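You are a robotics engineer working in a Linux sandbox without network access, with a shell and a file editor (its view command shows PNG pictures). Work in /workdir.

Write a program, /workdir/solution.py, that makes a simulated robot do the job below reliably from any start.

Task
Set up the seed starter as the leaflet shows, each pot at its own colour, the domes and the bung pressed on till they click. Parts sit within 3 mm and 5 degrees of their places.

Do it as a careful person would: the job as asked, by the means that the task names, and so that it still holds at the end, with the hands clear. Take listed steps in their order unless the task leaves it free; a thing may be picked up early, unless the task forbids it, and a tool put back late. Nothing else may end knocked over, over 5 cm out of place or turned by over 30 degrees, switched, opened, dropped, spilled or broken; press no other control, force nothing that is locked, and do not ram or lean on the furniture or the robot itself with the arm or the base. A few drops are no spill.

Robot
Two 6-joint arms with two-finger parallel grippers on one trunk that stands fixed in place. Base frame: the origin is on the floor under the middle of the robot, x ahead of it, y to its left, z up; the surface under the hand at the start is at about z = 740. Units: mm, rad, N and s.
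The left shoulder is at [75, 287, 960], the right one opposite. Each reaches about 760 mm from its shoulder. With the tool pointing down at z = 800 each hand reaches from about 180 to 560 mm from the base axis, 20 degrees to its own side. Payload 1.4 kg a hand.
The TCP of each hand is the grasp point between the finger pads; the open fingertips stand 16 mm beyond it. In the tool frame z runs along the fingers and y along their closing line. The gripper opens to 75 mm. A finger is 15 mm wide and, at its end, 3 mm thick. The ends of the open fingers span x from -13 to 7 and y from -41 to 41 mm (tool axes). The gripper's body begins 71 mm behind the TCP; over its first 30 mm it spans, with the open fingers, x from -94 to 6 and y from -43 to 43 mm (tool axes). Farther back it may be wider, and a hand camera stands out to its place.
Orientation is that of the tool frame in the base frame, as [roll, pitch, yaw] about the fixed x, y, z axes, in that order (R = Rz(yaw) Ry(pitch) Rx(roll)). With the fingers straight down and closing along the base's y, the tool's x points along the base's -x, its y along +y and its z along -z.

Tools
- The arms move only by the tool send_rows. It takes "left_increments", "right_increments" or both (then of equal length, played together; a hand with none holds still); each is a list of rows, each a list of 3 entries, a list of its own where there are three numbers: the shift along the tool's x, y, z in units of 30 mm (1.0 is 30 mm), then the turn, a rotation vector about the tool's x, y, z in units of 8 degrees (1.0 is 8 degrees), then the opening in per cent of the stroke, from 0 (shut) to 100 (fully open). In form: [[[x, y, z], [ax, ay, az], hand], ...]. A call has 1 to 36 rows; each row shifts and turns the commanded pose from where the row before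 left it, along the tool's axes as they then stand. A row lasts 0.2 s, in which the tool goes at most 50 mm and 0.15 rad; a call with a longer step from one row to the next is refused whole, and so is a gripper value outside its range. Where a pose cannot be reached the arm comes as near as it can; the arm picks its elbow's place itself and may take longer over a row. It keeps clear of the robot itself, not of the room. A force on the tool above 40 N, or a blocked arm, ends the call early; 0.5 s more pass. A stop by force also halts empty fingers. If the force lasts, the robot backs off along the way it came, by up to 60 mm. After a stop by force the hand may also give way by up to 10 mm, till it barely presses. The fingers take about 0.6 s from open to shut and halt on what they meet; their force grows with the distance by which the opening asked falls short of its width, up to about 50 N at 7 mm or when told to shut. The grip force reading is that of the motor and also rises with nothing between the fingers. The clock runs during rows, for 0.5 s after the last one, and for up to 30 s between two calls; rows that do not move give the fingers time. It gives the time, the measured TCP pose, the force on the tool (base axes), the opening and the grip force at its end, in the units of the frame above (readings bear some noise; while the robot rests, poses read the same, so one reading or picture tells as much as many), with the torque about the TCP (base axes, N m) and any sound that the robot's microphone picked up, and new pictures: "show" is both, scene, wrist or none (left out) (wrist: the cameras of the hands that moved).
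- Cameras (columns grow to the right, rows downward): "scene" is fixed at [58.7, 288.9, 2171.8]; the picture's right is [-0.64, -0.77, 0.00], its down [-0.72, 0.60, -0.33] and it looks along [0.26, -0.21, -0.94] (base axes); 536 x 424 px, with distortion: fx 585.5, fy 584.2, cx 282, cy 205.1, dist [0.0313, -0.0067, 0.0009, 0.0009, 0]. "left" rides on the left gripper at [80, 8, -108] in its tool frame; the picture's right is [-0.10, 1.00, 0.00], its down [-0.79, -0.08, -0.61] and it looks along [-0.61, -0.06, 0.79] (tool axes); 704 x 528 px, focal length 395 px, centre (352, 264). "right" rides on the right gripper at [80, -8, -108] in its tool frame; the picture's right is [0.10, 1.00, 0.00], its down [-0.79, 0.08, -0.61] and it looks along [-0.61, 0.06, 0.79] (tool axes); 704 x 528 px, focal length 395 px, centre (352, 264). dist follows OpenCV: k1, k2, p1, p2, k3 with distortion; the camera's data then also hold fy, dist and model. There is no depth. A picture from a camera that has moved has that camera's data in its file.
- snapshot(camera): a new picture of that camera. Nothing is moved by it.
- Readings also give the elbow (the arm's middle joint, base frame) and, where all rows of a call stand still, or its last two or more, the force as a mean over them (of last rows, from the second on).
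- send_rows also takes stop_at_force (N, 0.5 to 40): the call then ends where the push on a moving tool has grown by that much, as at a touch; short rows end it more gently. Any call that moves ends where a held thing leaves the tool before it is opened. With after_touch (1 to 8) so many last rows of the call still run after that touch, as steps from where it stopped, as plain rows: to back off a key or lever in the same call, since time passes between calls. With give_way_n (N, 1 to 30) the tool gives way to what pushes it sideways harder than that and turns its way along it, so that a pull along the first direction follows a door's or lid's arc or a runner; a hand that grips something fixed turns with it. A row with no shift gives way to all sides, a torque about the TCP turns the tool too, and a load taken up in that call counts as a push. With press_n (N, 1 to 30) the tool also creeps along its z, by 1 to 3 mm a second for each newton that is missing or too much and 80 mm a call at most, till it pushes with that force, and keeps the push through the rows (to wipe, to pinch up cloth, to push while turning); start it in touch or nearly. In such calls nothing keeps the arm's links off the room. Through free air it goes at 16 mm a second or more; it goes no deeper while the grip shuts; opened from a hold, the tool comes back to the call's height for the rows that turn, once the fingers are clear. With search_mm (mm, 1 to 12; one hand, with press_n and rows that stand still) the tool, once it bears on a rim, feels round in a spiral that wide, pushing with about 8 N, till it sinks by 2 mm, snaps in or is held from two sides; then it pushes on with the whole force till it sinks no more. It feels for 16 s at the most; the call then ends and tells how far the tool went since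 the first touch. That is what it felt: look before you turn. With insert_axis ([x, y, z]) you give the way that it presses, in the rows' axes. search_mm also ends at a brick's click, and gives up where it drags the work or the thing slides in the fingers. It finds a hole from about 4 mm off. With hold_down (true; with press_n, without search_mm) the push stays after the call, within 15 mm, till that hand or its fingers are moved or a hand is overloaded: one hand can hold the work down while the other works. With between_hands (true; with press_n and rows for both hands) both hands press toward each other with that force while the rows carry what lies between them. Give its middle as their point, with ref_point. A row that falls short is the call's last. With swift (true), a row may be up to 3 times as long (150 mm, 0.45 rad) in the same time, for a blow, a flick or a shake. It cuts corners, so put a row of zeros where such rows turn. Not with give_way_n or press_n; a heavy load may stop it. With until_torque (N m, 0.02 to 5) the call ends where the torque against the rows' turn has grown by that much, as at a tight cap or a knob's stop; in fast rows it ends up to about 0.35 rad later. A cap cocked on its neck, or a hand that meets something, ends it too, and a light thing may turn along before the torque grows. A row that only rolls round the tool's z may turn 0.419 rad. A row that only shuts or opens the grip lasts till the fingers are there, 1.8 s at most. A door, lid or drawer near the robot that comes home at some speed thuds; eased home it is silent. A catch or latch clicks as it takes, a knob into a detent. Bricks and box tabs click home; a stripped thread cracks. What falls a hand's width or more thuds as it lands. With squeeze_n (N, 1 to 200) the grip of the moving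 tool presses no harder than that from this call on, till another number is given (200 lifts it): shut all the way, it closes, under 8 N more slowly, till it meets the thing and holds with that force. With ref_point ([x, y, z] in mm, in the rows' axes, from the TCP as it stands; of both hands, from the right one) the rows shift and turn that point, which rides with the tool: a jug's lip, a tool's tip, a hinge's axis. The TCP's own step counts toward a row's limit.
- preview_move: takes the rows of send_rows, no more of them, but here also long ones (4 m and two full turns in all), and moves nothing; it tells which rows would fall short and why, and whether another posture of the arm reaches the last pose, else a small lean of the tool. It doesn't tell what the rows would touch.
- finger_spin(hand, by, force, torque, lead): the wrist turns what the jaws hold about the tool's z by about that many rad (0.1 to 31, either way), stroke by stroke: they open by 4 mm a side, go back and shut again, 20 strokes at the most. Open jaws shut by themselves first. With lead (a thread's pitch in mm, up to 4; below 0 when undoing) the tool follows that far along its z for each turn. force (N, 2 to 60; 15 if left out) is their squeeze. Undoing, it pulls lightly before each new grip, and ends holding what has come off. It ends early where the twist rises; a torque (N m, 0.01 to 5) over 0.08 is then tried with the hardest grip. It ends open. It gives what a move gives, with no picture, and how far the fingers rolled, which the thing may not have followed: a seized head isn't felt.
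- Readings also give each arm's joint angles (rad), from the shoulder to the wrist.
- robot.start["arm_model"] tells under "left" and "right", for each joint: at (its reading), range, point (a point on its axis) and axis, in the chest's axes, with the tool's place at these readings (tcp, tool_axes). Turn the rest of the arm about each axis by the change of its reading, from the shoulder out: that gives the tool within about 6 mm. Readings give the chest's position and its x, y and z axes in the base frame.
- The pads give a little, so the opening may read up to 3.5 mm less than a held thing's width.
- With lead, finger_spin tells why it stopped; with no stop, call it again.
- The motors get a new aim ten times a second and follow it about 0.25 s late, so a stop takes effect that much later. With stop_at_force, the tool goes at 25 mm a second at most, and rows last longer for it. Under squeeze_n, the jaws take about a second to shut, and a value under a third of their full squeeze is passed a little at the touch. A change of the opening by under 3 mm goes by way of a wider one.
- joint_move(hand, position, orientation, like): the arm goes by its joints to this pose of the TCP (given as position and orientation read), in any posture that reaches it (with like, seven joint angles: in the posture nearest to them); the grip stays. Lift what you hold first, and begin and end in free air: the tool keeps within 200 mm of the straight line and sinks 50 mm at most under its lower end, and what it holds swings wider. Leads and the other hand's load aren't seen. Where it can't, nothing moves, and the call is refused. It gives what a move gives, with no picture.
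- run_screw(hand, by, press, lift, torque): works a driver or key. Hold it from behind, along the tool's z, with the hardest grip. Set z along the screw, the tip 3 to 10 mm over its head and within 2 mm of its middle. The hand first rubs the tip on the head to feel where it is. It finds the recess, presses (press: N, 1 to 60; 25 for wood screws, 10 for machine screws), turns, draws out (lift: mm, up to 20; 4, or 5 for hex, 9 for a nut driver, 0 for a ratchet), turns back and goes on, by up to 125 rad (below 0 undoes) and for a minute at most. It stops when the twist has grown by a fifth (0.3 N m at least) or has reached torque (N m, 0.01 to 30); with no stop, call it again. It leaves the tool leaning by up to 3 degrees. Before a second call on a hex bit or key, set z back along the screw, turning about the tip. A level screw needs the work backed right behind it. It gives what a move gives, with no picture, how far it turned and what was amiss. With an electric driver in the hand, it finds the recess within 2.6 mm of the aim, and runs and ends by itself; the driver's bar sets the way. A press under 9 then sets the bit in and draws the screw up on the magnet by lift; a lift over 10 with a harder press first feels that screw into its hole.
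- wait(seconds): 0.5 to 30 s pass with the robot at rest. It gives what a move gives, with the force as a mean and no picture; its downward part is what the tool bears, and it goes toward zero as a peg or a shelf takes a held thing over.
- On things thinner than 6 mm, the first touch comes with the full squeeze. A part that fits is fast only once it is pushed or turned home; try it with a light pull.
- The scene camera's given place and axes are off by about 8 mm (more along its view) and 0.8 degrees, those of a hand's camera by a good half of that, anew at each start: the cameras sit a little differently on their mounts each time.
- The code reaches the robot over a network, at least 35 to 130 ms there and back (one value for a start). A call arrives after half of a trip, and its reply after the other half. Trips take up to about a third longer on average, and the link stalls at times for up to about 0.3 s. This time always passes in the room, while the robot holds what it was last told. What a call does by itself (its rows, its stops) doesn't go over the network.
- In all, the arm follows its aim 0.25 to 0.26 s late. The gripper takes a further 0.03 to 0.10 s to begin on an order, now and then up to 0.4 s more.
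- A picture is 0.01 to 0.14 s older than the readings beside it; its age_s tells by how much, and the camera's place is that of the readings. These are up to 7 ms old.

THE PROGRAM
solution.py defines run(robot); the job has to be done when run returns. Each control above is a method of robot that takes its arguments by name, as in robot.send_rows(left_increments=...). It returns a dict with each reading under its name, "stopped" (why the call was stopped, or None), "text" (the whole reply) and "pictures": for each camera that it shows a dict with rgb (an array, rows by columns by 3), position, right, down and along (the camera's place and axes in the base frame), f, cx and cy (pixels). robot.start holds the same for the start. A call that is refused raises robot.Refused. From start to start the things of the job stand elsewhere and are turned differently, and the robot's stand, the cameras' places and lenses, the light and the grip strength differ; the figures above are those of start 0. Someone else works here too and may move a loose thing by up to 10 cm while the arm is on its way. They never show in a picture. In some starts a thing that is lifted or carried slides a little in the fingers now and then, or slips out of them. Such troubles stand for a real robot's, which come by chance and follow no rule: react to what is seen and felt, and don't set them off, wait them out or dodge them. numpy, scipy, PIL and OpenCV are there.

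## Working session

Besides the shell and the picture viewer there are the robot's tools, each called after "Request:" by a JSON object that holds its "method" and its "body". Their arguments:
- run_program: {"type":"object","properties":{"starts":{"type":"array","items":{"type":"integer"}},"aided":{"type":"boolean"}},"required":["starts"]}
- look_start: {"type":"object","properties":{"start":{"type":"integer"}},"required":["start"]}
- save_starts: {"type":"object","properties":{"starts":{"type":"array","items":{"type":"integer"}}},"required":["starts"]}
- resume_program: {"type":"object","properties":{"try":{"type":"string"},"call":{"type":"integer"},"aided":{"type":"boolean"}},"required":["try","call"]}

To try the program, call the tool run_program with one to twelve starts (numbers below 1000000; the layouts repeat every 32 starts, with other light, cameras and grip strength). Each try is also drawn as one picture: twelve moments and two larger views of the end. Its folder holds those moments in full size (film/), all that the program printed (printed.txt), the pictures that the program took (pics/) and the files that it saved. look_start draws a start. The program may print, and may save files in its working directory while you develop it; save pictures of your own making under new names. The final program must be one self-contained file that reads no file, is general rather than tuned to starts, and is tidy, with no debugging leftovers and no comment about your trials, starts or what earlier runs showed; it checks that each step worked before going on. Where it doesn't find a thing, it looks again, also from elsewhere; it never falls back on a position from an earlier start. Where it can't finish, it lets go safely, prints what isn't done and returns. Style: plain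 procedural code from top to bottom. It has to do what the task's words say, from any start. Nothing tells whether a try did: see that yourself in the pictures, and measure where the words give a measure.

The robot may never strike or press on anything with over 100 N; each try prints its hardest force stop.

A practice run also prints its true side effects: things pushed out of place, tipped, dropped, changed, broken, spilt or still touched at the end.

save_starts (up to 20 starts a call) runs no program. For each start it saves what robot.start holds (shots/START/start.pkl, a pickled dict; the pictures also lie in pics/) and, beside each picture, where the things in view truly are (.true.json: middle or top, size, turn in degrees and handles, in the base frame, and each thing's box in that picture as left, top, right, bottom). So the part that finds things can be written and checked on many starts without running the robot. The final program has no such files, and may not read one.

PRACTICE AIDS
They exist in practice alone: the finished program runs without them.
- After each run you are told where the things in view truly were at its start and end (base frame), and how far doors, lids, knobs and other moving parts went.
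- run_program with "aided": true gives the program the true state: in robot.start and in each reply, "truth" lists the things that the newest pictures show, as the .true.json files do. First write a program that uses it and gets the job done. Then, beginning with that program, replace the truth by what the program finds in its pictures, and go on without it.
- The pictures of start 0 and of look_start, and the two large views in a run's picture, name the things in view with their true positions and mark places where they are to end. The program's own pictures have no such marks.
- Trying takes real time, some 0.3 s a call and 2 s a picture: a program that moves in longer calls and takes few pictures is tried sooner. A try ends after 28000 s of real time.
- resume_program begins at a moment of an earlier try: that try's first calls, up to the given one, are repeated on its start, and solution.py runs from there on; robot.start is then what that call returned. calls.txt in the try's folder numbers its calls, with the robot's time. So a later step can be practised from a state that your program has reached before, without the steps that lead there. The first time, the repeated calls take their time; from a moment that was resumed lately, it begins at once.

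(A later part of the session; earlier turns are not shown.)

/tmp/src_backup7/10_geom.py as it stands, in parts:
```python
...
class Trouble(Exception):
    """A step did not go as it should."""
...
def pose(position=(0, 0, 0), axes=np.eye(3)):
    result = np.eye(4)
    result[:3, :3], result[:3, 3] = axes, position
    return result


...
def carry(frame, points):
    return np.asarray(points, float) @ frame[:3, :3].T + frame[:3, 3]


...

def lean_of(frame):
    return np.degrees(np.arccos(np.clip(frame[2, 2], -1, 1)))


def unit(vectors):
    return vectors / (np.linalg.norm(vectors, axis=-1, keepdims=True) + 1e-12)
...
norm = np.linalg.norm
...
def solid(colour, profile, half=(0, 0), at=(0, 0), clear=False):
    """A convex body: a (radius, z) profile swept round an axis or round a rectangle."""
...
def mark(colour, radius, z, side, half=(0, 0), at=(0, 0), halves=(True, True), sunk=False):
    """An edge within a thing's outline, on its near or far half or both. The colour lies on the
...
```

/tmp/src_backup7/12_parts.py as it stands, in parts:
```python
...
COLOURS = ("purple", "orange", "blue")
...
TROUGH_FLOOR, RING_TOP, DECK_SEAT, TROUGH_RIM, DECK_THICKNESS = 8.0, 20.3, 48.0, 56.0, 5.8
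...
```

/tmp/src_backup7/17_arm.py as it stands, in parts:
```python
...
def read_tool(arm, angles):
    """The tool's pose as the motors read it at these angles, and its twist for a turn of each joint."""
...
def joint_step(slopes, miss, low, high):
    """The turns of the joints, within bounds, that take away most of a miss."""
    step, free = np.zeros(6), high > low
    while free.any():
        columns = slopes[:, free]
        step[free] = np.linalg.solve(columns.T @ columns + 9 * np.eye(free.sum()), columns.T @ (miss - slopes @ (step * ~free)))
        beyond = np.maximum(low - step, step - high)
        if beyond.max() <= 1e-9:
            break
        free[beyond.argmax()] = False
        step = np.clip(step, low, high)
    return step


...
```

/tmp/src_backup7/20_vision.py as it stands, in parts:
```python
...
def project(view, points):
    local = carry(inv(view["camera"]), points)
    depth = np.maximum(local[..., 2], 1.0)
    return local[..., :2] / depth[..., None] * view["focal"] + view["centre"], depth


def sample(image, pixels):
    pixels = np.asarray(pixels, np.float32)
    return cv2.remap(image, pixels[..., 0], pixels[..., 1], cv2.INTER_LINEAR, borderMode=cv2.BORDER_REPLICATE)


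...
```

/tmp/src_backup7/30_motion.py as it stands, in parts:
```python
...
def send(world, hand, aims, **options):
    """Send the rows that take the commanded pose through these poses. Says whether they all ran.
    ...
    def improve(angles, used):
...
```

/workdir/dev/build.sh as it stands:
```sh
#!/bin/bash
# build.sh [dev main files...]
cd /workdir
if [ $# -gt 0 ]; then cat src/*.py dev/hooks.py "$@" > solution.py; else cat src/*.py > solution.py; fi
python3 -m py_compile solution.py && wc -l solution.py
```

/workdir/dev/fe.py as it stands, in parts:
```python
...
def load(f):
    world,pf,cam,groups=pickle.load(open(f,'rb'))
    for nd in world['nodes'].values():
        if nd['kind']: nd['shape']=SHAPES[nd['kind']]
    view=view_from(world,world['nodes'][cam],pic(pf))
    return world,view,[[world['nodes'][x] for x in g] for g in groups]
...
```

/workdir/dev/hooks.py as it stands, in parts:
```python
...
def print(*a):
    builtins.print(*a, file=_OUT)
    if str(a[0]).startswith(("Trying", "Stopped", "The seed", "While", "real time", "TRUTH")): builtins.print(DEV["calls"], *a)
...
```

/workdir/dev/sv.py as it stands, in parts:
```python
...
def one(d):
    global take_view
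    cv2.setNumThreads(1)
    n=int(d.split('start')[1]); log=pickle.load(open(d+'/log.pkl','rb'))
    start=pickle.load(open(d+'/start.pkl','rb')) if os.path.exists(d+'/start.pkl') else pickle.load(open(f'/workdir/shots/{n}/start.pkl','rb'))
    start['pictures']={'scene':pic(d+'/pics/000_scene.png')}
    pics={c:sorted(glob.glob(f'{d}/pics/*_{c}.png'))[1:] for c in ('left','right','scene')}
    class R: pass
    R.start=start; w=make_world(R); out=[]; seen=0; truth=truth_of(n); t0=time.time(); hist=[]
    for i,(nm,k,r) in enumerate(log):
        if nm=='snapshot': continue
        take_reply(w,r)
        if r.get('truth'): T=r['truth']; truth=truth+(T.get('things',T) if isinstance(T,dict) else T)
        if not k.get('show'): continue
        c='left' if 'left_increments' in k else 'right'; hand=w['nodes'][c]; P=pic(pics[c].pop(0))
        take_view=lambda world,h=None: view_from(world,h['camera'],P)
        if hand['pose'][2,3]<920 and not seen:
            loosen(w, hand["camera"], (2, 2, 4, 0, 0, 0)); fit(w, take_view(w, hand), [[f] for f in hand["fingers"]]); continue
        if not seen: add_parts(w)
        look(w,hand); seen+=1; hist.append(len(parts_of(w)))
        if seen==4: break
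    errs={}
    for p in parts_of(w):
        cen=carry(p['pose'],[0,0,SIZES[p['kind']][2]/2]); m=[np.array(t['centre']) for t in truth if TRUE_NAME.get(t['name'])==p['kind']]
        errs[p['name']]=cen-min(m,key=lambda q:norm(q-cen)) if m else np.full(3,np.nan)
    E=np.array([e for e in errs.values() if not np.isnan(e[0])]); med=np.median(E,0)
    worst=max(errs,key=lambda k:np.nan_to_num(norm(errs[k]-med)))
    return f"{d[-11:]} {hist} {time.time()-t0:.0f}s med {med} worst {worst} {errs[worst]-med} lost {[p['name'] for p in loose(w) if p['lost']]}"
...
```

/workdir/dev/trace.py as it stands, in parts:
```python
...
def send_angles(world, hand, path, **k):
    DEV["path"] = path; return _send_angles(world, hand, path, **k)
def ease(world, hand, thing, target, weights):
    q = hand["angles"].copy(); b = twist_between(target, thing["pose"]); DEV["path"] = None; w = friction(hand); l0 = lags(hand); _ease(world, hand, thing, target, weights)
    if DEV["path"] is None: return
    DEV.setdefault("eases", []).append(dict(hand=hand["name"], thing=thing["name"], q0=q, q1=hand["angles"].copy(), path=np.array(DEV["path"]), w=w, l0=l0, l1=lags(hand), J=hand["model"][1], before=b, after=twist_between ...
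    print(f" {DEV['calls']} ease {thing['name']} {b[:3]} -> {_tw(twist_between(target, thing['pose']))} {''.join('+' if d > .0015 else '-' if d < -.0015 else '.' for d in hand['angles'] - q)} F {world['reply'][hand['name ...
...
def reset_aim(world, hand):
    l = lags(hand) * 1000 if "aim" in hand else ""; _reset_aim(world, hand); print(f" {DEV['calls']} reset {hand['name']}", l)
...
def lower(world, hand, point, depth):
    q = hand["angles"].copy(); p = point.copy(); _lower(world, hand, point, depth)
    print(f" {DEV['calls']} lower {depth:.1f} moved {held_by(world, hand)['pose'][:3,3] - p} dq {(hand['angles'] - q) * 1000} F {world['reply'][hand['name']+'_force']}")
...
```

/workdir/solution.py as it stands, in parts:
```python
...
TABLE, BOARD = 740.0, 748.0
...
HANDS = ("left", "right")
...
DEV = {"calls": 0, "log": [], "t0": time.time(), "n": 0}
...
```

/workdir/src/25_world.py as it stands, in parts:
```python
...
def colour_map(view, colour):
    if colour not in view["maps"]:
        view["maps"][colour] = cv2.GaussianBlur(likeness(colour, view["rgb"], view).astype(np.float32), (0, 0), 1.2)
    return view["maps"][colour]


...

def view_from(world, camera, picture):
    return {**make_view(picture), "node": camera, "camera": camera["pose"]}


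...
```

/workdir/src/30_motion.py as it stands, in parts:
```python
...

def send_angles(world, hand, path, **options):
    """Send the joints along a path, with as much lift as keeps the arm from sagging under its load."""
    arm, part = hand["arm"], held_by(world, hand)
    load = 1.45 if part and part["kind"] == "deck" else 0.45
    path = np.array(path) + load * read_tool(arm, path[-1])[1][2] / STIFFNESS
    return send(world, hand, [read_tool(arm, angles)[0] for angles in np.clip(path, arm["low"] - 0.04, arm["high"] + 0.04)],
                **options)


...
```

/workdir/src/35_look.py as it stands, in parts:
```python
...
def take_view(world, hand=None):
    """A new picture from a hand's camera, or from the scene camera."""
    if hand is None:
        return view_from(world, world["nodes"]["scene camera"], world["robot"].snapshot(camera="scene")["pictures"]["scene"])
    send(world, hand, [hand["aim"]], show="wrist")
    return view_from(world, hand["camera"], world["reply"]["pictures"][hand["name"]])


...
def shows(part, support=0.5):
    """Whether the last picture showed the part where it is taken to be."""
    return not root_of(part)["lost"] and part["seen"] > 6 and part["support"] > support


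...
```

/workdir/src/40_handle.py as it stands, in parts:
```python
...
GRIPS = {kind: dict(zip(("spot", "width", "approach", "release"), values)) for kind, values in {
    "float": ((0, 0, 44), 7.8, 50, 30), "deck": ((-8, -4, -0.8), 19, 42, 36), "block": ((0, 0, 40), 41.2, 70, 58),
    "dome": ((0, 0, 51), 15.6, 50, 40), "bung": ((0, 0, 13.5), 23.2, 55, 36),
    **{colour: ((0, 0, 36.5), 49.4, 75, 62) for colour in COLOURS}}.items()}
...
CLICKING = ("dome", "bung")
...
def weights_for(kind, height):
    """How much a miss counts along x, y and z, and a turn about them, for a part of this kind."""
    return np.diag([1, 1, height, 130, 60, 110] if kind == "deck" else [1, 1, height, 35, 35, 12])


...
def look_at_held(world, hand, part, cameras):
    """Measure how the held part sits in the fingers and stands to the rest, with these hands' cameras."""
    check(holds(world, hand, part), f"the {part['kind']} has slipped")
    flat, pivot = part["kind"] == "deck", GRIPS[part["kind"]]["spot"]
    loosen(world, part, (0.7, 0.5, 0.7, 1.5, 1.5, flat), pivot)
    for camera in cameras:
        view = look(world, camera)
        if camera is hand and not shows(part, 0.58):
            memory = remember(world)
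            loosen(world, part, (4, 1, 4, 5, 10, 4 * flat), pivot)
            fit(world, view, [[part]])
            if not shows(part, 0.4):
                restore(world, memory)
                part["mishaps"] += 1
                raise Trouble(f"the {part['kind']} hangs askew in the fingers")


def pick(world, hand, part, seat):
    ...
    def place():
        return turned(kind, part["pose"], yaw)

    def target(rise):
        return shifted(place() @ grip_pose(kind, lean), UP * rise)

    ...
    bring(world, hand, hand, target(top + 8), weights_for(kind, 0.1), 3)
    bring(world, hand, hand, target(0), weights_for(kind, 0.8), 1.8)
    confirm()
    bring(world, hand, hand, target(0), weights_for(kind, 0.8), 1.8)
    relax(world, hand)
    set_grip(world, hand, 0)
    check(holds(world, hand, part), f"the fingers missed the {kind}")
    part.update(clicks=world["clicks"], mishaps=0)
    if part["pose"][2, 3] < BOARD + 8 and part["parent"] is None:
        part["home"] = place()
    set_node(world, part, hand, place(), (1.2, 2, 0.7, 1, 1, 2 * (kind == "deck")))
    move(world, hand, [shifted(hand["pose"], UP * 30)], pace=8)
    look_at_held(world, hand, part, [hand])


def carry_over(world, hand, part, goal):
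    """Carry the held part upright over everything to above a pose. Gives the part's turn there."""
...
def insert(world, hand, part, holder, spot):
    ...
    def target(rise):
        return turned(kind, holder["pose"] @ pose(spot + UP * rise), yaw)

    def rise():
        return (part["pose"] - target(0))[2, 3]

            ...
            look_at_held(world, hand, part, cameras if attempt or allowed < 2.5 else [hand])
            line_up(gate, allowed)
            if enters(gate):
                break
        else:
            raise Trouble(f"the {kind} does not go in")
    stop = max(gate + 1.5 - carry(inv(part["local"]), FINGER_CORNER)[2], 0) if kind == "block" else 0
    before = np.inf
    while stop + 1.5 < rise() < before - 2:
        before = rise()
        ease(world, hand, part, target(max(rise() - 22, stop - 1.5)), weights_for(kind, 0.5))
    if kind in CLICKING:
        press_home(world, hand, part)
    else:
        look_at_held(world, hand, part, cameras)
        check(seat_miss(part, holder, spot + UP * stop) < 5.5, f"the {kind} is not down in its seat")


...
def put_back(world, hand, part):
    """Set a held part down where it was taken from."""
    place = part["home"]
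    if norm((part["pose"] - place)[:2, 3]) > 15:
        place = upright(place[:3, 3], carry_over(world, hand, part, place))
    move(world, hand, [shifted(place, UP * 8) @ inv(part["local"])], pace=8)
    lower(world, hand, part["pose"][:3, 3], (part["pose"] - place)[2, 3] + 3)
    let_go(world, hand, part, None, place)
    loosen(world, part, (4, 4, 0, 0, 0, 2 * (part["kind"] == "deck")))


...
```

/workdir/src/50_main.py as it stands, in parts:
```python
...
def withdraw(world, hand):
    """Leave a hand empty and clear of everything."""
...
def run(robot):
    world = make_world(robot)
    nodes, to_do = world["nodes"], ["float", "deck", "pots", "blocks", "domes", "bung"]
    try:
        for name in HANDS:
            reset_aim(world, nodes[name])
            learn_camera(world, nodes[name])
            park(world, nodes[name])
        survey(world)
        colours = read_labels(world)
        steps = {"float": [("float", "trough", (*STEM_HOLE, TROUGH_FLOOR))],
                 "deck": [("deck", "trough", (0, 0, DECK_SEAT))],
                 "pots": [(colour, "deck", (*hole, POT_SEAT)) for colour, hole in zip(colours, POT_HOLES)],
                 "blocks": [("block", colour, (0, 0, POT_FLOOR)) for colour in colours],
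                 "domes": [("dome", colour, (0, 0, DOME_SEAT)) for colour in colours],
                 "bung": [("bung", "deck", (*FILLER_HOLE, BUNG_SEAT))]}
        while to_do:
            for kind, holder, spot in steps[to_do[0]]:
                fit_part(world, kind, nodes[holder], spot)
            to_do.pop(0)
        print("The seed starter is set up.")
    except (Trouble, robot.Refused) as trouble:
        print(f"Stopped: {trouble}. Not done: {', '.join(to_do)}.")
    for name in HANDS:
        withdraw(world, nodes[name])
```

Request:
{"method": "resume_program", "body": {"try": "036_start57", "call": 71, "aided": true}}

```text
start 57: the program ran to its end; ended at 408 s after 134 calls; force stops 0; side effects: none; picture: runs/040_start57/film.png
truly, at the start (base frame, mm): seed starter trough middle [534.0, 52.0, 768.0], turned -91.0 degrees; water level float middle [445.0, -193.0, 787.0], turned -92.0 degrees; seed starter deck middle [560.0, 350.0, 762.0], turned -92.0 degrees; purple starter pot middle [433.0, 265.0, 772.0], turned -92.0 degrees; compost block middle [531.0, -156.0, 782.0], turned -92.0 degrees; orange starter pot middle [440.0, 445.0, 772.0], turned -92.0 degrees; compost block middle [528.0, -241.0, 782.0], turned -42.0 degrees; blue starter pot middle [437.0, 355.0, 772.0], turned -92.0 degrees; compost block middle [525.0, -326.0, 782.0], turned 8.0 degrees; seedling dome middle [619.0, -159.0, 780.0], turned -92.0 degrees; seedling dome middle [616.0, -244.0, 780.0], turned -92.0 degrees; seedling dome middle [613.0, -329.0, 780.0], turned -92.0 degrees; filler bung middle [442.0, -283.0, 761.0], turned -92.0 degrees; seed pot board middle [509.0, 352.0, 744.0], turned -92.0 degrees; seed dome board middle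 [528.0, -241.0, 747.0], turned -92.0 degrees
truly, at the end (base frame, mm): seed starter trough middle [534.0, 52.0, 768.0], turned -91.0 degrees; water level float middle [552.0, -54.0, 787.0], turned -73.0 degrees; seed starter deck middle [535.0, 51.0, 802.0], turned -91.0 degrees; purple starter pot middle [402.0, 259.0, 772.0], turned -92.0 degrees; compost block middle [531.0, -156.0, 782.0], turned -92.0 degrees; orange starter pot middle [440.0, 445.0, 772.0], turned -92.0 degrees; compost block middle [528.0, -241.0, 782.0], turned -42.0 degrees; blue starter pot middle [437.0, 355.0, 772.0], turned -92.0 degrees; seedling dome middle [619.0, -159.0, 780.0], turned -92.0 degrees; seedling dome middle [616.0, -244.0, 780.0], turned -92.0 degrees; seedling dome middle [613.0, -329.0, 780.0], turned -92.0 degrees; seed starter leaflet middle [799.0, 68.0, 873.0], turned -85.0 degrees; seed dome board middle [528.0, -241.0, 747.0], turned -92.0 degrees; seed pot board middle [509.0, 352.0, 744.0], turned -92.0 degrees
71 Trying case 1.0 5 -6 0
75 TRUTH deck [529.0, 51.0, 826.0] tilt 10 yaw -93.0 off by 999
76 Trying case 0.93 25 -15 -7
95 TRUTH deck [493.0, 80.0, 810.0] tilt 0 yaw -97.0 off by 999
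96 Trying case 0.25 30 -40 -7
112 TRUTH purple [402.0, 259.0, 772.0] tilt 0 yaw -92.0 off by 32
114 TRUTH deck [519.0, 282.0, 791.0] tilt 12 yaw -101.0 off by 999
115 Trying case 0.55 25 -20 5
131 TRUTH deck [509.0, 186.0, 810.0] tilt 0 yaw -87.0 off by 999
132 Trying case 1.0 0 2 0
150 TRUTH deck [534.0, 51.0, 802.0] tilt 0 yaw -91.0 off by 999
151 Trying case 0.8 30 10 0
173 TRUTH deck [502.0, 122.0, 810.0] tilt 0 yaw -91.0 off by 999
205 The seed: steps done
205 real time 230
```

```bash
cd /workdir && cat > /tmp/pb.py <<'EOF'
_insert2 = insert
def insert(world, hand, part, holder, spot):
    if part["name"] in ("float", "deck", "orange", "block 2", "dome 1", "dome 3", "bung") and not part.get("tested"):
        part["tested"] = True
        _insert2(world, hand, part, holder, spot) if part["kind"] not in CLICKING else carry_over(world, hand, part, holder["pose"] @ pose(spot))
        part["mishaps"] += 1
        raise Trouble("forced " + part["name"])
    _insert2(world, hand, part, holder, spot)
EOF
dev/build.sh dev/trace.py /tmp/pb.py
```

```text
1693 solution.py
```

Request:
{"method": "run_program", "body": {"starts": [58,59], "aided": true}}

```text
start 58: the program ran to its end; ended at 1139 s after 614 calls; force stops 0; side effects: none; picture: runs/041_start58/film.png
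truly, at the start (base frame, mm): seed starter trough middle [521.0, 52.0, 768.0], turned -89.0 degrees; water level float middle [450.0, -185.0, 787.0], turned -90.0 degrees; seed starter deck middle [563.0, 365.0, 762.0], turned -90.0 degrees; purple starter pot middle [439.0, 274.0, 772.0], turned -90.0 degrees; compost block middle [535.0, -145.0, 782.0], turned -90.0 degrees; orange starter pot middle [438.0, 454.0, 772.0], turned -90.0 degrees; compost block middle [535.0, -230.0, 782.0], turned -40.0 degrees; blue starter pot middle [439.0, 364.0, 772.0], turned -90.0 degrees; compost block middle [535.0, -315.0, 782.0], turned 10.0 degrees; seedling dome middle [623.0, -145.0, 780.0], turned -90.0 degrees; seedling dome middle [623.0, -230.0, 780.0], turned -90.0 degrees; seedling dome middle [623.0, -315.0, 780.0], turned -90.0 degrees; filler bung middle [450.0, -275.0, 761.0], turned -90.0 degrees; seed pot board middle [511.0, 364.0, 744.0], turned -90.0 degrees
truly, at the end (base frame, mm): seed starter trough middle [521.0, 52.0, 768.0], turned -89.0 degrees; water level float middle [543.0, -53.0, 787.0], turned -71.0 degrees; seed starter deck middle [522.0, 52.0, 802.0], turned -90.0 degrees; purple starter pot middle [513.0, 146.0, 788.0], turned -130.0 degrees; compost block middle [512.0, 145.0, 802.0], turned -64.0 degrees; orange starter pot middle [512.0, 80.0, 788.0], turned -156.0 degrees; compost block middle [514.0, 80.0, 802.0], turned -30.0 degrees; blue starter pot middle [514.0, 15.0, 788.0], turned -135.0 degrees; compost block middle [513.0, 15.0, 802.0], turned 41.0 degrees; seedling dome middle [513.0, 146.0, 830.0], turned -61.0 degrees; seedling dome middle [512.0, 80.0, 830.0], turned -67.0 degrees; seedling dome middle [514.0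, 15.0, 830.0], turned -61.0 degrees; filler bung middle [495.0, -53.0, 799.0], turned -48.0 degrees; orange t-shirt middle [271.0, 611.0, 751.0], its own corners (two of the hem, then the upper outer ends) [[390.0, 635.0, 753.0], [388.0, 570.0, 749.0], [302.0, 541.0, 749.0], [303.0, 684.0, 751.0]], the middle of its top edge [396.0, 614.0, 748.0], 27% lying open; seed pot board middle [511.0, 364.0, 744.0], turned -90.0 degrees; seed dome board middle [535.0, -230.0, 747.0], turned -90.0 degrees
23 TRUTH dome [623.0, -145.0, 780.0] tilt 0 yaw -90.0 off by 86
54 Trying again: forced float.
116 Trying again: forced deck.
212 Trying again: forced orange.
242 Trying again: the orange is not down in its seat.
348 Trying again: forced block 2.
429 Trying again: forced dome 3.
516 Trying again: forced dome 1.
575 Trying again: forced bung.
611 The seed starter is set up.
614 real time 1653

start 59: the program ran to its end; ended at 1129 s after 598 calls; force stops 0; side effects: none; picture: runs/041_start59/film.png
truly, at the start (base frame, mm): seed starter trough middle [525.0, 52.0, 768.0], turned -90.0 degrees; water level float middle [437.0, -189.0, 787.0], turned -90.0 degrees; seed starter deck middle [586.0, 369.0, 762.0], turned -89.0 degrees; purple starter pot middle [463.0, 277.0, 772.0], turned -89.0 degrees; compost block middle [522.0, -149.0, 782.0], turned -90.0 degrees; orange starter pot middle [461.0, 457.0, 772.0], turned -89.0 degrees; compost block middle [522.0, -234.0, 782.0], turned -40.0 degrees; blue starter pot middle [462.0, 367.0, 772.0], turned -89.0 degrees; compost block middle [521.0, -319.0, 782.0], turned 10.0 degrees; seedling dome middle [610.0, -150.0, 780.0], turned -90.0 degrees; seedling dome middle [610.0, -235.0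, 780.0], turned -90.0 degrees; seedling dome middle [609.0, -320.0, 780.0], turned -90.0 degrees; filler bung middle [436.0, -279.0, 761.0], turned -90.0 degrees; orange t-shirt middle [271.0, 611.0, 751.0], its own corners (two of the hem, then the upper outer ends) [[390.0, 635.0, 753.0], [388.0, 570.0, 749.0], [302.0, 541.0, 749.0], [303.0, 684.0, 751.0]], the middle of its top edge [396.0, 614.0, 748.0], 27% lying open; seed pot board middle [534.0, 368.0, 744.0], turned -89.0 degrees; seed dome board middle [522.0, -234.0, 747.0], turned -90.0 degrees
truly, at the end (base frame, mm): seed starter trough middle [525.0, 52.0, 768.0], turned -90.0 degrees; water level float middle [546.0, -54.0, 787.0], turned -72.0 degrees; seed starter deck middle [525.0, 52.0, 802.0], turned -90.0 degrees; purple starter pot middle [518.0, 147.0, 788.0], turned -129.0 degrees; compost block middle [518.0, 146.0, 802.0], turned -69.0 degrees; orange starter pot middle [517.0, 82.0, 788.0], turned -137.0 degrees; compost block middle [517.0, 82.0, 802.0], turned -20.0 degrees; blue starter pot middle [518.0, 15.0, 788.0], turned -123.0 degrees; compost block middle [519.0, 16.0, 802.0], turned 62.0 degrees; seedling dome middle [518.0, 147.0, 830.0], turned -62.0 degrees; seedling dome middle [517.0, 82.0, 830.0], turned -58.0 degrees; seedling dome middle [518.0, 15.0, 830.0], turned -49.0 degrees; filler bung middle [497.0, -53.0, 799.0], turned -45.0 degrees; orange t-shirt middle [271.0, 611.0, 751.0], its own corners (two of the hem, then the upper outer ends) [[390.0, 635.0, 753.0], [388.0, 570.0, 749.0], [302.0, 541.0, 749.0], [303.0, 684.0, 751.0]], the middle of its top edge [396.0, 614.0, 748.0], 27% lying open; seed pot board middle [534.0, 368.0, 744.0], turned -89.0 degrees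; seed dome board middle [522.0, -234.0, 747.0], turned -91.0 degrees
53 Trying again: forced float.
114 Trying again: forced deck.
187 TRUTH orange [543.0, 403.0, 772.0] tilt 0 yaw -89.0 off by 100
188 Trying again: the orange is not where it was.
210 Trying again: forced orange.
362 Trying again: forced block 2.
417 Trying again: forced dome 3.
503 Trying again: forced dome 1.
559 Trying again: forced bung.
596 The seed starter is set up.
598 real time 1637
```

```bash
cd /workdir; grep -n -B13 -A14 "Trying again: the orange is not down" runs/041_start58/trace.txt | grep -v "  fit" | cut -c1-190; grep -h "  held" runs/041_start5[89]/trace.txt | awk '{n=$2; for(i=1;i<=NF;i++) if($i=="share") print n, $(i+1)}' | awk '{a[$1]=a[$1]" "$2} END{for(k in a) print k, substr(a[k],1,170)}'; echo; grep -h "seat miss" runs/03[356]_*/trace.txt runs/041*/trace.txt | awk '{k=$4; a[k]=a[k]" "$3} END{for(k in a) print k, a[k]}' | python3 -c "
import sys,numpy as np
for l in sys.stdin:
    k,*v=l.split(); v=np.sort(np.array(v,float)); print(k,len(v),np.percentile(v,[50,90]).round(1),v[-6:])"
```

```text
360- 234 move left [511.  84. 867.] err [1.  0.2 1.8] [ 0.1 -0.1  0.1] elb 0.89
361- 235 ease orange [-1.4  1.5 14.8] -> [ 1.7 -0.9  3.5] [0.4 0.8 0.4] .+--.+ F [0.6, -1.2, 1.1]
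363-  held orange change [-0.2  0.1  0.1] [-0.  0.  0.] open 48.4 share 0.86 
364- 237 lower 15.8 moved [ -4.3   2.8 -15.5] dq [-1.3 31.2  0.2  0.1  0.   0.1] F [-2.4, 1.0, 0.4]
365- 238 ease orange [-0.8  0.1 22. ] -> [ 0.  -0.5  2.3] [ 1.2  2.2 -0. ] .++-.- F [0.4, -1.8, 0.7]
366- 239 ease orange [ 0.  -0.5  7.1] -> [-0.5 -0.2  3.6] [ 1.4  2.4 -0.2] .+-..- F [-2.0, 0.6, 0.6]
367- 241 reset left [ -0.1  -5.   12.3 -13.4   0.3 -13.4]
368- 241 ease orange [-0.5 -0.2  3.6] -> [-0.6 -0.1  6.1] [ 1.4  2.5 -0.3] ..-+.- F [-0.5, -0.1, -0.3]
370-  held orange change [-0.1 -0.   0.1] [ 0.  -0.1 -0. ] open 48.4 share 0.65 
371-  seat miss 5.7 orange [-0.9  0.4  4.2] rot [  0.7   2.7 -34.7] 0.95/106
372-  vs truth: orange [0.  1.5 0.1] tilt 2.9/3; deck [0.  0.8 0.1] tilt 0.1/0 yaw -0.9
373:Trying again: the orange is not down in its seat.
374-== checkpoint held242 call 242 time 453.0 real 613
375- 244 reset left [-0.6 -0.8 10.7 -5.4  7.4 10.2]
376- 244 move left [511.  83. 893.] err [ 1.7  0.8 -0.4] [0.2 0.1 0. ] elb 0.78
378-  held orange change [ 0.2 -0.  -0.2] [ 0.1 -0.1  0. ] open 48.4 share 0.86 
379- 247 reset left [  0.8 -21.9  28.2 -25.9  -0.5   7. ]
380- 247 move left [511.  84. 867.] err [ 1.3 -0.   3.3] [ 0.1 -0.   0.1] elb 0.88
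381- 248 ease orange [-1.1  1.3 16.3] -> [ 1.6 -2.   2.7] [0.4 1.1 0.7] ++--.+ F [0.1, 0.3, 0.5]
383-  find_in block 2 0.1s [ 532.8 -229.8  748.1] False 0.62 44 0.77 -> [ 532.8 -229.8  748.1] False 0.62 share 0.77 
384-  held orange change [-0.1  0.   0.1] [0.  0.1 0. ] open 48.4 share 0.86 
385- 250 lower 14.9 moved [ -5.8   2.3 -15.6] dq [ 0.8 33.5 -3.9  6.8 -0.1 -0.5] F [-4.0, 1.3, -1.7]
386- 251 ease orange [-1.4  0.3 22. ] -> [ 0.3 -0.   4.4] [0.7 1.4 0.4] .-+-.- F [0.8, -0.4, 0.8]
387- 252 ease orange [ 0.3 -0.   8.2] -> [-0.4 -0.3  2.6] [0.9 1.7 0.4] .+.-.. F [-3.5, 1.4, 2.4]
bung  0.71 0.69 0.69 0.62 0.72 0.68 0.64 0.62
orange  0.87 0.87 0.87 0.66 0.85 0.86 0.86 0.65 0.86 0.86 0.66 0.87 0.87 0.87 0.67 0.87 0.87 0.87 0.67
block  0.88 0.73 0.90 0.18 0.87 0.76 0.87 0.13 0.87 0.74 0.87 0.15 0.82 0.74 0.82 0.12 0.88 0.72 0.88 0.19 0.87 0.76 0.87 0.13 0.85 0.76 0.85 0.15 0.83 0.75 0.83 0.13
purple  0.87 0.87 0.87 0.67 0.86 0.86 0.86 0.66
deck  0.76 0.71 0.74 0.76 0.61 0.76 0.71 0.73 0.75 0.49 0.77 0.77 0.76 0.78 0.48 0.77 0.78 0.76 0.79 0.63
dome  0.94 0.93 0.89 0.94 0.89 0.94 0.86 0.94 0.89 0.92 0.94 0.87 0.94 0.89 0.95 0.94 0.90 0.95 0.84 0.93 0.85 0.93 0.88 0.94 0.92 0.86 0.92 0.89
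blue  0.86 0.87 0.87 0.64 0.87 0.87 0.87 0.64
float  0.68 0.57 0.61 0.60 0.68 0.56 0.59 0.57 0.67 0.60 0.58 0.58 0.66 0.60 0.59 0.58

orange 74 [2.3 3.6] [3.8 3.8 3.9 4.1 5.7 6.5]
block 213 [1.9 3.3] [4.1 4.1 4.3 4.3 4.4 5.6]
purple 70 [2.3 4.3] [4.4 4.5 4.7 4.8 4.8 5.4]
deck 79 [1.2 3. ] [11.  11.1 11.2 11.3 11.3 13.7]
blue 70 [1.6 3.1] [3.2 3.3 3.4 3.5 3.8 3.9]
float 75 [0.7 1.5] [1.8 1.8 2.4 3.6 3.7 5.9]
```

```bash
cd /workdir && grep "seat miss" runs/03[356]_*/trace.txt runs/041*/trace.txt | awk '$5=="deck" && $4>4 || $5=="float" && $4>3' | cut -c1-170; python3 - <<'EOF'
import re,glob,numpy as np
# last ease before the end-of-insert look: start miss z and end miss z
rows=[]
for f in glob.glob('/workdir/runs/03[56]_*/trace.txt')+glob.glob('/workdir/runs/041*/trace.txt'):
    after=False
    for l in open(f):
        if ' lower ' in l: after=True
        if l.startswith('  fit') or 'press' in l: after=False
        m=re.match(r' \d+ ease (\D+?)(?: \d)? \[(.*?)\] -> \[(.*?)\]',l)
        if m and after: rows.append((m[1],float(m[2].split()[2]),float(m[3].split()[2])))
for k in ('float','deck','purple','orange','blue','block','dome','bung'):
    for lo,hi in ((0,5),(5,9),(9,30)):
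        v=np.array([r[2] for r in rows if r[0]==k and lo<=r[1]<hi])
        if len(v): print(k,lo,hi,len(v),np.percentile(v,[0,10,50,90,100]).round(1))
EOF
```

```text
runs/033_start32/trace.txt:  seat miss 5.9 float [-5.2 -3.5  0.8] rot [-0.   2.9 32.9] 0.95/36
runs/033_start32/trace.txt:  seat miss 3.7 float [0.1 2.9 1.8] rot [ 0.1  1.5 34.6] 0.84/36
runs/033_start32/trace.txt:  seat miss 3.6 float [-0.   2.4  2.3] rot [ 0.2  1.5 34.6] 0.99/78
runs/033_start32/trace.txt:  seat miss 13.7 deck [-0.6  1.4  7.4] rot [ 2.1 -1.5  0. ] 0.77/201
runs/033_start32/trace.txt:  seat miss 11.0 deck [-0.1  2.5  5.7] rot [2.1 0.2 0.2] 0.78/201
runs/033_start32/trace.txt:  seat miss 11.3 deck [-0.1  2.7  5.7] rot [ 2.2  0.4 -0.2] 0.72/203
runs/033_start32/trace.txt:  seat miss 11.2 deck [-0.5  3.2  5.6] rot [2.2 0.1 0.2] 0.73/202
runs/033_start32/trace.txt:  seat miss 11.0 deck [-0.2  3.1  5.5] rot [2.2 0.1 0.4] 0.74/204
runs/033_start32/trace.txt:  seat miss 11.3 deck [-0.4  4.1  5.3] rot [2.3 0.1 0.1] 0.74/203
runs/033_start32/trace.txt:  seat miss 11.1 deck [-0.5  3.1  5.2] rot [ 2.3 -0.   0.4] 0.72/199
float 0 5 1 [2. 2. 2. 2. 2.]
float 9 30 5 [1.1 1.2 1.7 2.8 3.2]
deck 0 5 5 [-1.8 -1.4  0.7  1.8  2.1]
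deck 5 9 9 [-1.8  0.3  1.8  3.3  3.3]
deck 9 30 26 [-3.3 -2.1  1.2  3.3  5.7]
purple 0 5 15 [2.5 3.3 3.7 4.9 5.3]
purple 5 9 14 [1.7 2.5 3.2 4.3 4.6]
purple 9 30 27 [-1.4 -0.6  1.2  3.5  3.8]
orange 0 5 23 [2.5 2.8 3.5 4.6 6.4]
orange 5 9 20 [2.6 3.  3.2 3.6 3.8]
orange 9 30 30 [-1.7 -0.7  1.6  3.4  4.6]
blue 0 5 11 [2.5 2.9 3.1 4.3 4.5]
blue 5 9 12 [1.8 2.2 2.8 3.1 3.1]
blue 9 30 26 [-1.1 -0.5  1.8  3.2  4.1]
block 0 5 5 [-0.7 -0.3  0.4  2.9  4.3]
block 5 9 9 [0.3 0.4 0.8 2.1 2.6]
block 9 30 152 [-4.2 -1.8  0.8  2.9  6.2]
dome 0 5 20 [-1.9  1.2  2.2  3.1  4.3]
dome 5 9 10 [1.5 1.6 2.2 3.  3.5]
dome 9 30 42 [ 0.5  1.4  2.4 10.5 12.4]
bung 5 9 26 [5.  5.6 6.5 7.2 7.6]
```

```bash
cd /workdir && python3 - <<'EOF'
def sub(p, a, b):
    s=open(p).read(); assert s.count(a)==1, (p, a, s.count(a)); open(p,'w').write(s.replace(a,b))
p='src/40_handle.py'
sub(p,'''    while stop + 1.5 < rise() < before - 2:
        before = rise()
        ease(world, hand, part, target(max(rise() - 22, stop - 1.5)), weights_for(kind, 0.5))
''','''    while stop + 6 < rise() < before - 2:
        before = rise()
        ease(world, hand, part, target(max(rise() - 22, stop - 1.5)), weights_for(kind, 0.5))
    if rise() > stop + 2.5:
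        lower(world, hand, part["pose"][:3, 3], min(rise() - stop, 7))
''')
sub(p,'''        if camera is hand and not shows(part, 0.58):''','''        if camera is hand and part["share"] > 0.3 and not shows(part, 0.58):''')
EOF
cat > dev/ends.py <<'EOF'
# end-state statistics from the truth in aided logs
import sys, pickle, numpy as np
N={'seed starter trough':'trough','water level float':'float','seed starter deck':'deck','purple starter pot':'purple','orange starter pot':'orange','blue starter pot':'blue','compost block':'block','seedling dome':'dome','filler bung':'bung'}
S={}
for d in sys.argv[1:]:
    log=pickle.load(open(d+'/log.pkl','rb')); last={}
    for nm,k,r in log[-40:]:
        T=r.get('truth') or []; T=T.get('things',T) if isinstance(T,dict) else T
        now={}
        for t in T:
            if t['name'] in N: now.setdefault(N[t['name']],[]).append(t)
        for q,v in now.items():
            if len(v)>=len(last.get(q,[])): last[q]=v
    tr=last['trough'][0]; a=np.radians(tr['yaw']+90); R=np.array([[np.cos(a),-np.sin(a)],[np.sin(a),np.cos(a)]])
    c=lambda t: np.array(t['centre'][:2],float)
    for col,h in zip(('purple','orange','blue'),((-8,95),(-8,29),(-8,-37))):
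        p=last[col][0]; hole=c(tr)+R@h; b=min(last['block'],key=lambda t:np.linalg.norm(c(t)-c(p)))
        for key,v in (('pot-hole',np.linalg.norm(c(p)-hole)),('block-pot',np.linalg.norm(c(b)-c(p))),('block-hole',np.linalg.norm(c(b)-hole)),('block tilt',b['tilt']),('pot tilt',p['tilt'])): S.setdefault(key,[]).append(v)
    for q in ('float','deck','dome'): S.setdefault(q+' tilt',[]).extend(t['tilt'] for t in last[q])
    S.setdefault('deck-trough',[]).append(np.linalg.norm(c(last['deck'][0])-c(tr)))
for k,v in S.items(): v=np.sort(v); print(k,len(v),np.percentile(v,[50,90]).round(1),v[-8:].round(1))
EOF
python3 dev/ends.py runs/035_* runs/036_* runs/041_*; python3 -c "
import pickle
log=pickle.load(open('/workdir/runs/036_start57/log.pkl','rb'))
for nm,k,r in log[::-1]:
    if r.get('truth'): print(r['truth'][:5]); break"
```

```text
pot-hole 78 [1.3 2.4] [2.4 2.5 2.6 2.6 2.8 2.8 2.9 3. ]
block-pot 78 [1.  1.4] [1.4 1.4 2.  2.  2.  2.  2.  2.2]
block-hole 78 [1.6 2.6] [2.6 2.6 2.6 2.6 2.7 2.9 3.  3.2]
block tilt 78 [0. 0.] [0 0 0 0 0 0 0 0]
pot tilt 78 [0. 0.] [0 0 0 0 0 0 0 0]
float tilt 26 [0. 0.] [0 0 0 0 0 0 0 0]
deck tilt 26 [0. 0.] [0 0 0 0 0 0 0 0]
dome tilt 78 [0. 0.] [0 0 0 0 0 0 0 0]
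deck-trough 26 [1.  1.4] [1.4 1.4 1.4 1.4 1.4 1.4 1.4 1.4]
[{'name': 'seed starter trough', 'centre': [534.0, 52.0, 768.0], 'size': [276.0, 126.0, 56.0], 'yaw': -91.0, 'tilt': 0, 'foot_top_z': [740.0, 796.0]}, {'name': 'water level float', 'centre': [552.0, -54.0, 787.0], 'size': [25.0, 25.0, 78.0], 'yaw': -73.0, 'tilt': 0, 'foot_top_z': [748.0, 826.0]}, {'name': 'seed starter deck', 'centre': [535.0, 51.0, 802.0], 'size': [262.0, 112.0, 28.0], 'yaw': -91.0, 'tilt': 0, 'foot_top_z': [788.0, 816.0]}, {'name': 'purple starter pot', 'centre': [528.0, 147.0, 788.0], 'size': [57.0, 57.0, 48.0], 'yaw': -129.0, 'tilt': 0, 'foot_top_z': [764.0, 812.0]}, {'name': 'compost block', 'centre': [529.0, 148.0, 802.0], 'size': [41.0, 41.0, 68.0], 'yaw': -69.0, 'tilt': 0, 'foot_top_z': [768.0, 836.0]}]
```

```bash
cd /workdir && cat >> dev/ends.py <<'EOF'
V={}
for d in sys.argv[1:]:
    log=pickle.load(open(d+'/log.pkl','rb')); last={}
    for nm,k,r in log[-40:]:
        T=r.get('truth') or []; now={}
        for t in T:
            if t['name'] in N: now.setdefault(N[t['name']],[]).append(t)
        for q,v in now.items():
            if len(v)>=len(last.get(q,[])): last[q]=v
    tr=last['trough'][0]; dk=last['deck'][0]; a=np.radians(dk['yaw']+90); R=np.array([[np.cos(a),-np.sin(a)],[np.sin(a),np.cos(a)]])
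    V.setdefault('deck',[]).append(R.T@(c(dk)-c(tr)))
    V.setdefault('float',[]).append(R.T@(c(last['float'][0])-c(tr))-(20,-105))
    for col,h in zip(('purple','orange','blue'),((-8,95),(-8,29),(-8,-37))):
        p=last[col][0]; b=min(last['block'],key=lambda t:np.linalg.norm(c(t)-c(p)))
        V.setdefault(col,[]).append(R.T@(c(p)-c(dk))-h); V.setdefault('block '+col,[]).append(R.T@(c(b)-c(p))); V.setdefault('block-hole '+col,[]).append(R.T@(c(b)-c(tr))-h)
for k,v in V.items(): print(k,np.mean(v,0).round(1),np.std(v,0).round(1))
EOF
python3 dev/ends.py runs/035_* runs/036_* runs/041_* | tail -11; cat start0/pics/000_scene.json | head -c 600; ls start0 start0/pics
```

```text
deck [ 0.1 -0.3] [0.7 0.7]
float [-0.3 -0.1] [0.8 0.7]
purple [ 0.1 -0. ] [0.8 0.7]
block purple [-0.2  0. ] [0.8 0.9]
block-hole purple [ 0.  -0.3] [1.2 1.1]
orange [-0.1 -0.1] [0.8 0.6]
block orange [0.1 0.1] [0.8 0.7]
block-hole orange [ 0.1 -0.3] [1.4 1.1]
blue [ 0.4 -0. ] [0.9 0.5]
block blue [-0.  -0.2] [0.9 0.7]
block-hole blue [ 0.5 -0.5] [1.2 1.2]
{"position": [58.7, 288.9, 2171.8], "right": [-0.639, -0.7692, 0.0], "down": [-0.7248, 0.6021, -0.3349], "along": [0.2576, -0.214, -0.9422], "f": 585.5, "cx": 282.0, "cy": 205.1, "fy": 584.2, "dist": [0.0313, -0.0067, 0.0009, 0.0009, 0], "model": "radial", "age_s": 0.042}start0:
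pics

start0/pics:
000_left.json
000_left.png
000_right.json
000_right.png
000_scene.json
000_scene.png
```

```bash
cd /workdir && python3 - <<'EOF'
def sub(p, a, b):
    s=open(p).read(); assert s.count(a)==1, (p, a, s.count(a)); open(p,'w').write(s.replace(a,b))
p='src/40_handle.py'
sub(p,'''    if part["pose"][2, 3] < BOARD + 8 and part["parent"] is None:
        part["home"] = place()
''','''    part.setdefault("home", place())
''')
sub(p,'"""Set a held part down where it was taken from."""','"""Set a held part down where it was first taken from."""')
p='src/50_main.py'
sub(p,'''    try:
        for name in HANDS:
            reset_aim(world, nodes[name])
            learn_camera''','''    for name in HANDS:
        reset_aim(world, nodes[name])
    try:
        for name in HANDS:
            learn_camera''')
EOF
dev/build.sh; python3 - <<'EOF'
import ast,collections
s=open('/workdir/solution.py').read(); t=ast.parse(s)
used=collections.Counter(n.id for n in ast.walk(t) if isinstance(n,ast.Name) and isinstance(n.ctx,ast.Load))
for n in t.body:
    names=[n.name] if isinstance(n,(ast.FunctionDef,ast.ClassDef)) else [x.id for g in getattr(n,'targets',[]) for x in ast.walk(g) if isinstance(x,ast.Name)]
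    for k in names:
        if not used[k]: print('unused',k)
for f in ast.walk(t):
    if isinstance(f,ast.FunctionDef):
        loads={n.id for n in ast.walk(f) if isinstance(n,ast.Name) and isinstance(n.ctx,ast.Load)}
        for a in [x.arg for x in f.args.args]+[n.id for n in ast.walk(f) if isinstance(n,ast.Name) and isinstance(n.ctx,ast.Store)]:
            if a not in loads and a!='_': print(f.name,'unused local',a)
print([ (i+1,len(l)) for i,l in enumerate(s.split('\n')) if len(l)>122])
EOF
cat > /tmp/gv.py <<'EOF'
RES = ("/workdir/runs/036_start57/w_at171.pkl", [("block", "purple")])
def insert(world, hand, part, holder, spot):
    carry_over(world, hand, part, holder["pose"] @ pose(spot)); raise Trouble("forced")
_run3 = run
def run(robot):
    _run3(robot)
    for name in HANDS: withdraw(DEV["world"], DEV["world"]["nodes"][name])
    print("Trying: hands", [(DEV["world"]["nodes"][n]["pose"][:3, 3], DEV["world"]["nodes"][n]["opening"]) for n in HANDS])
EOF
dev/build.sh dev/trace.py dev/res.py /tmp/gv.py
```

```text
1547 solution.py
unused lean_of
unused run
view_from unused local world
[(204, 123), (319, 124), (344, 128), (835, 125), (867, 124), (917, 125), (933, 123), (1013, 125), (1158, 124), (1203, 127)]
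1712 solution.py
```

Request:
{"method": "resume_program", "body": {"try": "036_start57", "call": 171, "aided": true}}

```text
start 57: the program ran to its end; ended at 520 s after 101 calls; force stops 0; side effects: none; picture: runs/042_start57/film.png
truly, at the start (base frame, mm): seed starter trough middle [534.0, 52.0, 768.0], turned -91.0 degrees; water level float middle [445.0, -193.0, 787.0], turned -92.0 degrees; seed starter deck middle [560.0, 350.0, 762.0], turned -92.0 degrees; purple starter pot middle [433.0, 265.0, 772.0], turned -92.0 degrees; compost block middle [531.0, -156.0, 782.0], turned -92.0 degrees; orange starter pot middle [440.0, 445.0, 772.0], turned -92.0 degrees; compost block middle [528.0, -241.0, 782.0], turned -42.0 degrees; blue starter pot middle [437.0, 355.0, 772.0], turned -92.0 degrees; compost block middle [525.0, -326.0, 782.0], turned 8.0 degrees; seedling dome middle [619.0, -159.0, 780.0], turned -92.0 degrees; seedling dome middle [616.0, -244.0, 780.0], turned -92.0 degrees; seedling dome middle [613.0, -329.0, 780.0], turned -92.0 degrees; filler bung middle [442.0, -283.0, 761.0], turned -92.0 degrees; seed pot board middle [509.0, 352.0, 744.0], turned -92.0 degrees; seed dome board middle [528.0, -241.0, 747.0], turned -92.0 degrees
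truly, at the end (base frame, mm): seed starter trough middle [534.0, 52.0, 768.0], turned -91.0 degrees; water level float middle [552.0, -54.0, 787.0], turned -73.0 degrees; seed starter deck middle [535.0, 51.0, 802.0], turned -91.0 degrees; purple starter pot middle [530.0, 146.0, 788.0], turned -131.0 degrees; compost block middle [522.0, -156.0, 782.0], turned -91.0 degrees; orange starter pot middle [529.0, 80.0, 788.0], turned -147.0 degrees; compost block middle [528.0, -241.0, 782.0], turned -42.0 degrees; blue starter pot middle [527.0, 13.0, 788.0], turned -132.0 degrees; compost block middle [525.0, -326.0, 782.0], turned 8.0 degrees; seedling dome middle [619.0, -159.0, 780.0], turned -92.0 degrees; seedling dome middle [616.0, -244.0, 780.0], turned -92.0 degrees; seedling dome middle [613.0, -329.0, 780.0], turned -92.0 degrees; filler bung middle [442.0, -283.0, 761.0], turned -92.0 degrees; orange t-shirt middle [271.0, 611.0, 751.0], its own corners (two of the hem, then the upper outer ends) [[390.0, 635.0, 753.0], [388.0, 570.0, 749.0], [302.0, 541.0, 749.0], [303.0, 684.0, 751.0]], the middle of its top edge [396.0, 614.0, 748.0], 27% lying open; seed pot board middle [509.0, 352.0, 744.0], turned -92.0 degrees; seed dome board middle [528.0, -241.0, 747.0], turned -92.0 degrees
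191 Trying again: forced.
193 Trying again: forced.
212 Trying again: forced.
214 Trying again: forced.
241 Trying again: forced.
242 Trying again: forced.
263 Trying again: forced.
263 Stopped the block could not be put in
263 real time 461
272 Trying: hands [(array([271. , 450.4, 969.7]), 61.9), (array([ 269.7, -450.2,  969.8]), 58.1)]
```

```bash
cd /workdir && python3 - <<'EOF'
def sub(p, a, b, n=1):
    s=open(p).read(); assert s.count(a)==n, (p, a, s.count(a)); open(p,'w').write(s.replace(a,b))
f='''def lean_of(frame):
    return np.degrees(np.arccos(np.clip(frame[2, 2], -1, 1)))


'''
sub('src/10_geom.py', f, '')
open('dev/hooks.py','a').write(f)
sub('src/25_world.py','def view_from(world, camera, picture):','def view_from(camera, picture):')
sub('src/35_look.py','view_from(world, ','view_from(',2)
sub('dev/sv.py',"view_from(world,h['camera'],P)","view_from(h['camera'],P)")
EOF
grep -n '.\{121,\}' src/*.py
```

```text
src/12_parts.py:22:    return [solid("pale", profile, (59, 134), clear=True), mark("light", 0.3, TROUGH_RIM, "out", (56.6, 131.7), sunk=True),
src/12_parts.py:42:    "float": [solid("pale", [(12.6, 0), (12.6, 18.1), (11.1, 19.6)]), solid("red", [(3.9, 19.6), (3.9, 75), (1.5, 78)])],
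src/17_arm.py:48:    by_error = np.hstack([slopes - np.vstack([arm["middle"], np.zeros((3, 6))]), np.eye(6)[:, :3], slopes[:, 1:4] * levers])
src/17_arm.py:73:        step[free] = np.linalg.solve(columns.T @ columns + 9 * np.eye(free.sum()), columns.T @ (miss - slopes @ (step * ~free)))
src/30_motion.py:23:        take_reply(world, robot.joint_move(hand=name, position=reply[name + "_position"], like=reply[name + "_joint angles"],
src/30_motion.py:55:    return send(world, hand, [read_tool(arm, angles)[0] for angles in np.clip(path, arm["low"] - 0.04, arm["high"] + 0.04)],
src/30_motion.py:105:    _, goal, used = min((improve(start, np.array(used)) for used in product((0, 1), repeat=6)), key=lambda option: option[0])
src/30_motion.py:121:    check(norm(weights @ twist_between(thing["pose"], target)) < 9, f"the {hand['name']} arm does not get where it should")
src/35_look.py:160:            points = carry(deck["pose"], [[45, y + across, z] for across in range(-22, 23, 4) for z in (11, 14, 20, 23)])
src/35_look.py:161:            shares = {colour: sample(colour_map(view, colour), project(view, points[None])[0]).mean() for colour in COLOURS}
src/40_handle.py:41:    corners = np.vstack([corners, [[x, 48, -58] for x in (8, -40, -94)], [[x, 20, z] for x in (60, 100) for z in (-90, -125)]])
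src/40_handle.py:81:    return -4.5 < hand["opening"] - GRIPS[part["kind"]]["width"] < 3 and world["reply"][hand["name"] + "_grip_force"] > 2
```

```bash
cd /workdir && python3 - <<'EOF'
def sub(p, a, b, n=1):
    s=open(p).read(); assert s.count(a)==n, (p, a, s.count(a)); open(p,'w').write(s.replace(a,b))
sub('src/12_parts.py','''clear=True), mark("light", 0.3, TROUGH_RIM''','''clear=True),
            mark("light", 0.3, TROUGH_RIM''')
sub('src/12_parts.py','''(11.1, 19.6)]), solid("red"''','''(11.1, 19.6)]),
              solid("red"''')
sub('src/17_arm.py','''np.zeros((3, 6))]), np.eye(6)[:, :3], slopes[:, 1:4] * levers])''','''np.zeros((3, 6))]),
                          np.eye(6)[:, :3], slopes[:, 1:4] * levers])''')
sub('src/17_arm.py','''        columns = slopes[:, free]
        step[free] = np.linalg.solve(columns.T @ columns + 9 * np.eye(free.sum()), columns.T @ (miss - slopes @ (step * ~free)))''','''        columns, left_over = slopes[:, free], miss - slopes @ (step * ~free)
        step[free] = np.linalg.solve(columns.T @ columns + 9 * np.eye(free.sum()), columns.T @ left_over)''')
sub('src/30_motion.py','''position=reply[name + "_position"], like=reply[name + "_joint angles"],
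                                           orientation=reply[name + "_orientation"]))''','''position=reply[name + "_position"],
                                           orientation=reply[name + "_orientation"],
                                           like=reply[name + "_joint angles"]))''')
sub('src/30_motion.py','''    return send(world, hand, [read_tool(arm, angles)[0] for angles in np.clip(path, arm["low"] - 0.04, arm["high"] + 0.04)],
                **options)''','''    path = np.clip(path, arm["low"] - 0.04, arm["high"] + 0.04)
    return send(world, hand, [read_tool(arm, angles)[0] for angles in path])''')
sub('src/30_motion.py','def send_angles(world, hand, path, **options):','def send_angles(world, hand, path):')
sub('src/30_motion.py','''    _, goal, used = min((improve(start, np.array(used)) for used in product((0, 1), repeat=6)), key=lambda option: option[0])''','''    options = [improve(start, np.array(used)) for used in product((0, 1), repeat=6)]
    _, goal, used = min(options, key=lambda option: option[0])''')
sub('src/30_motion.py','''target)) < 9, f"the {hand''','''target)) < 9,
          f"the {hand''')
sub('src/35_look.py','''            points = carry(deck["pose"], [[45, y + across, z] for across in range(-22, 23, 4) for z in (11, 14, 20, 23)])
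            shares = {colour: sample(colour_map(view, colour), project(view, points[None])[0]).mean() for colour in COLOURS}''','''            label = [[45, y + across, z] for across in range(-22, 23, 4) for z in (11, 14, 20, 23)]
            pixels = project(view, carry(deck["pose"], [label]))[0]
            shares = {colour: sample(colour_map(view, colour), pixels).mean() for colour in COLOURS}''')
sub('src/40_handle.py','''    corners = np.vstack([corners, [[x, 48, -58] for x in (8, -40, -94)], [[x, 20, z] for x in (60, 100) for z in (-90, -125)]])''','''    body, camera = [[x, 48, -58] for x in (8, -40, -94)], [[x, 20, z] for x in (60, 100) for z in (-90, -125)]
    corners = np.vstack([corners, body, camera])''')
sub('src/40_handle.py','''    body, camera = [[x, 48''','''    palm, camera = [[x, 48''')
sub('src/40_handle.py','np.vstack([corners, body, camera])','np.vstack([corners, palm, camera])')
sub('src/40_handle.py','''    return -4.5 < hand["opening"] - GRIPS[part["kind"]]["width"] < 3 and world["reply"][hand["name"] + "_grip_force"] > 2''','''    """Whether the fingers squeeze something of this part's width."""
    squeeze = world["reply"][hand["name"] + "_grip_force"]
    return -4.5 < hand["opening"] - GRIPS[part["kind"]]["width"] < 3 and squeeze > 2''')
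s=open('src/10_geom.py').read()
open('src/10_geom.py','w').write('''"""Sets up the seed starter: float, deck, pots, compost blocks, domes and bung, in the leaflet's order.

The outlines of the kit's parts are fitted to the pictures of the hand cameras, which also tells how far the
arms are from where they are read. Each part is taken, measured in the fingers, lined up over its seat and let
down. It is checked by eye, or by its click, before the next one is taken.
"""
'''+s)
EOF
grep -n '.\{121,\}' src/*.py; grep -n "send_angles(.*=" src/*.py; dev/build.sh dev/trace.py
```

```text
1703 solution.py
```

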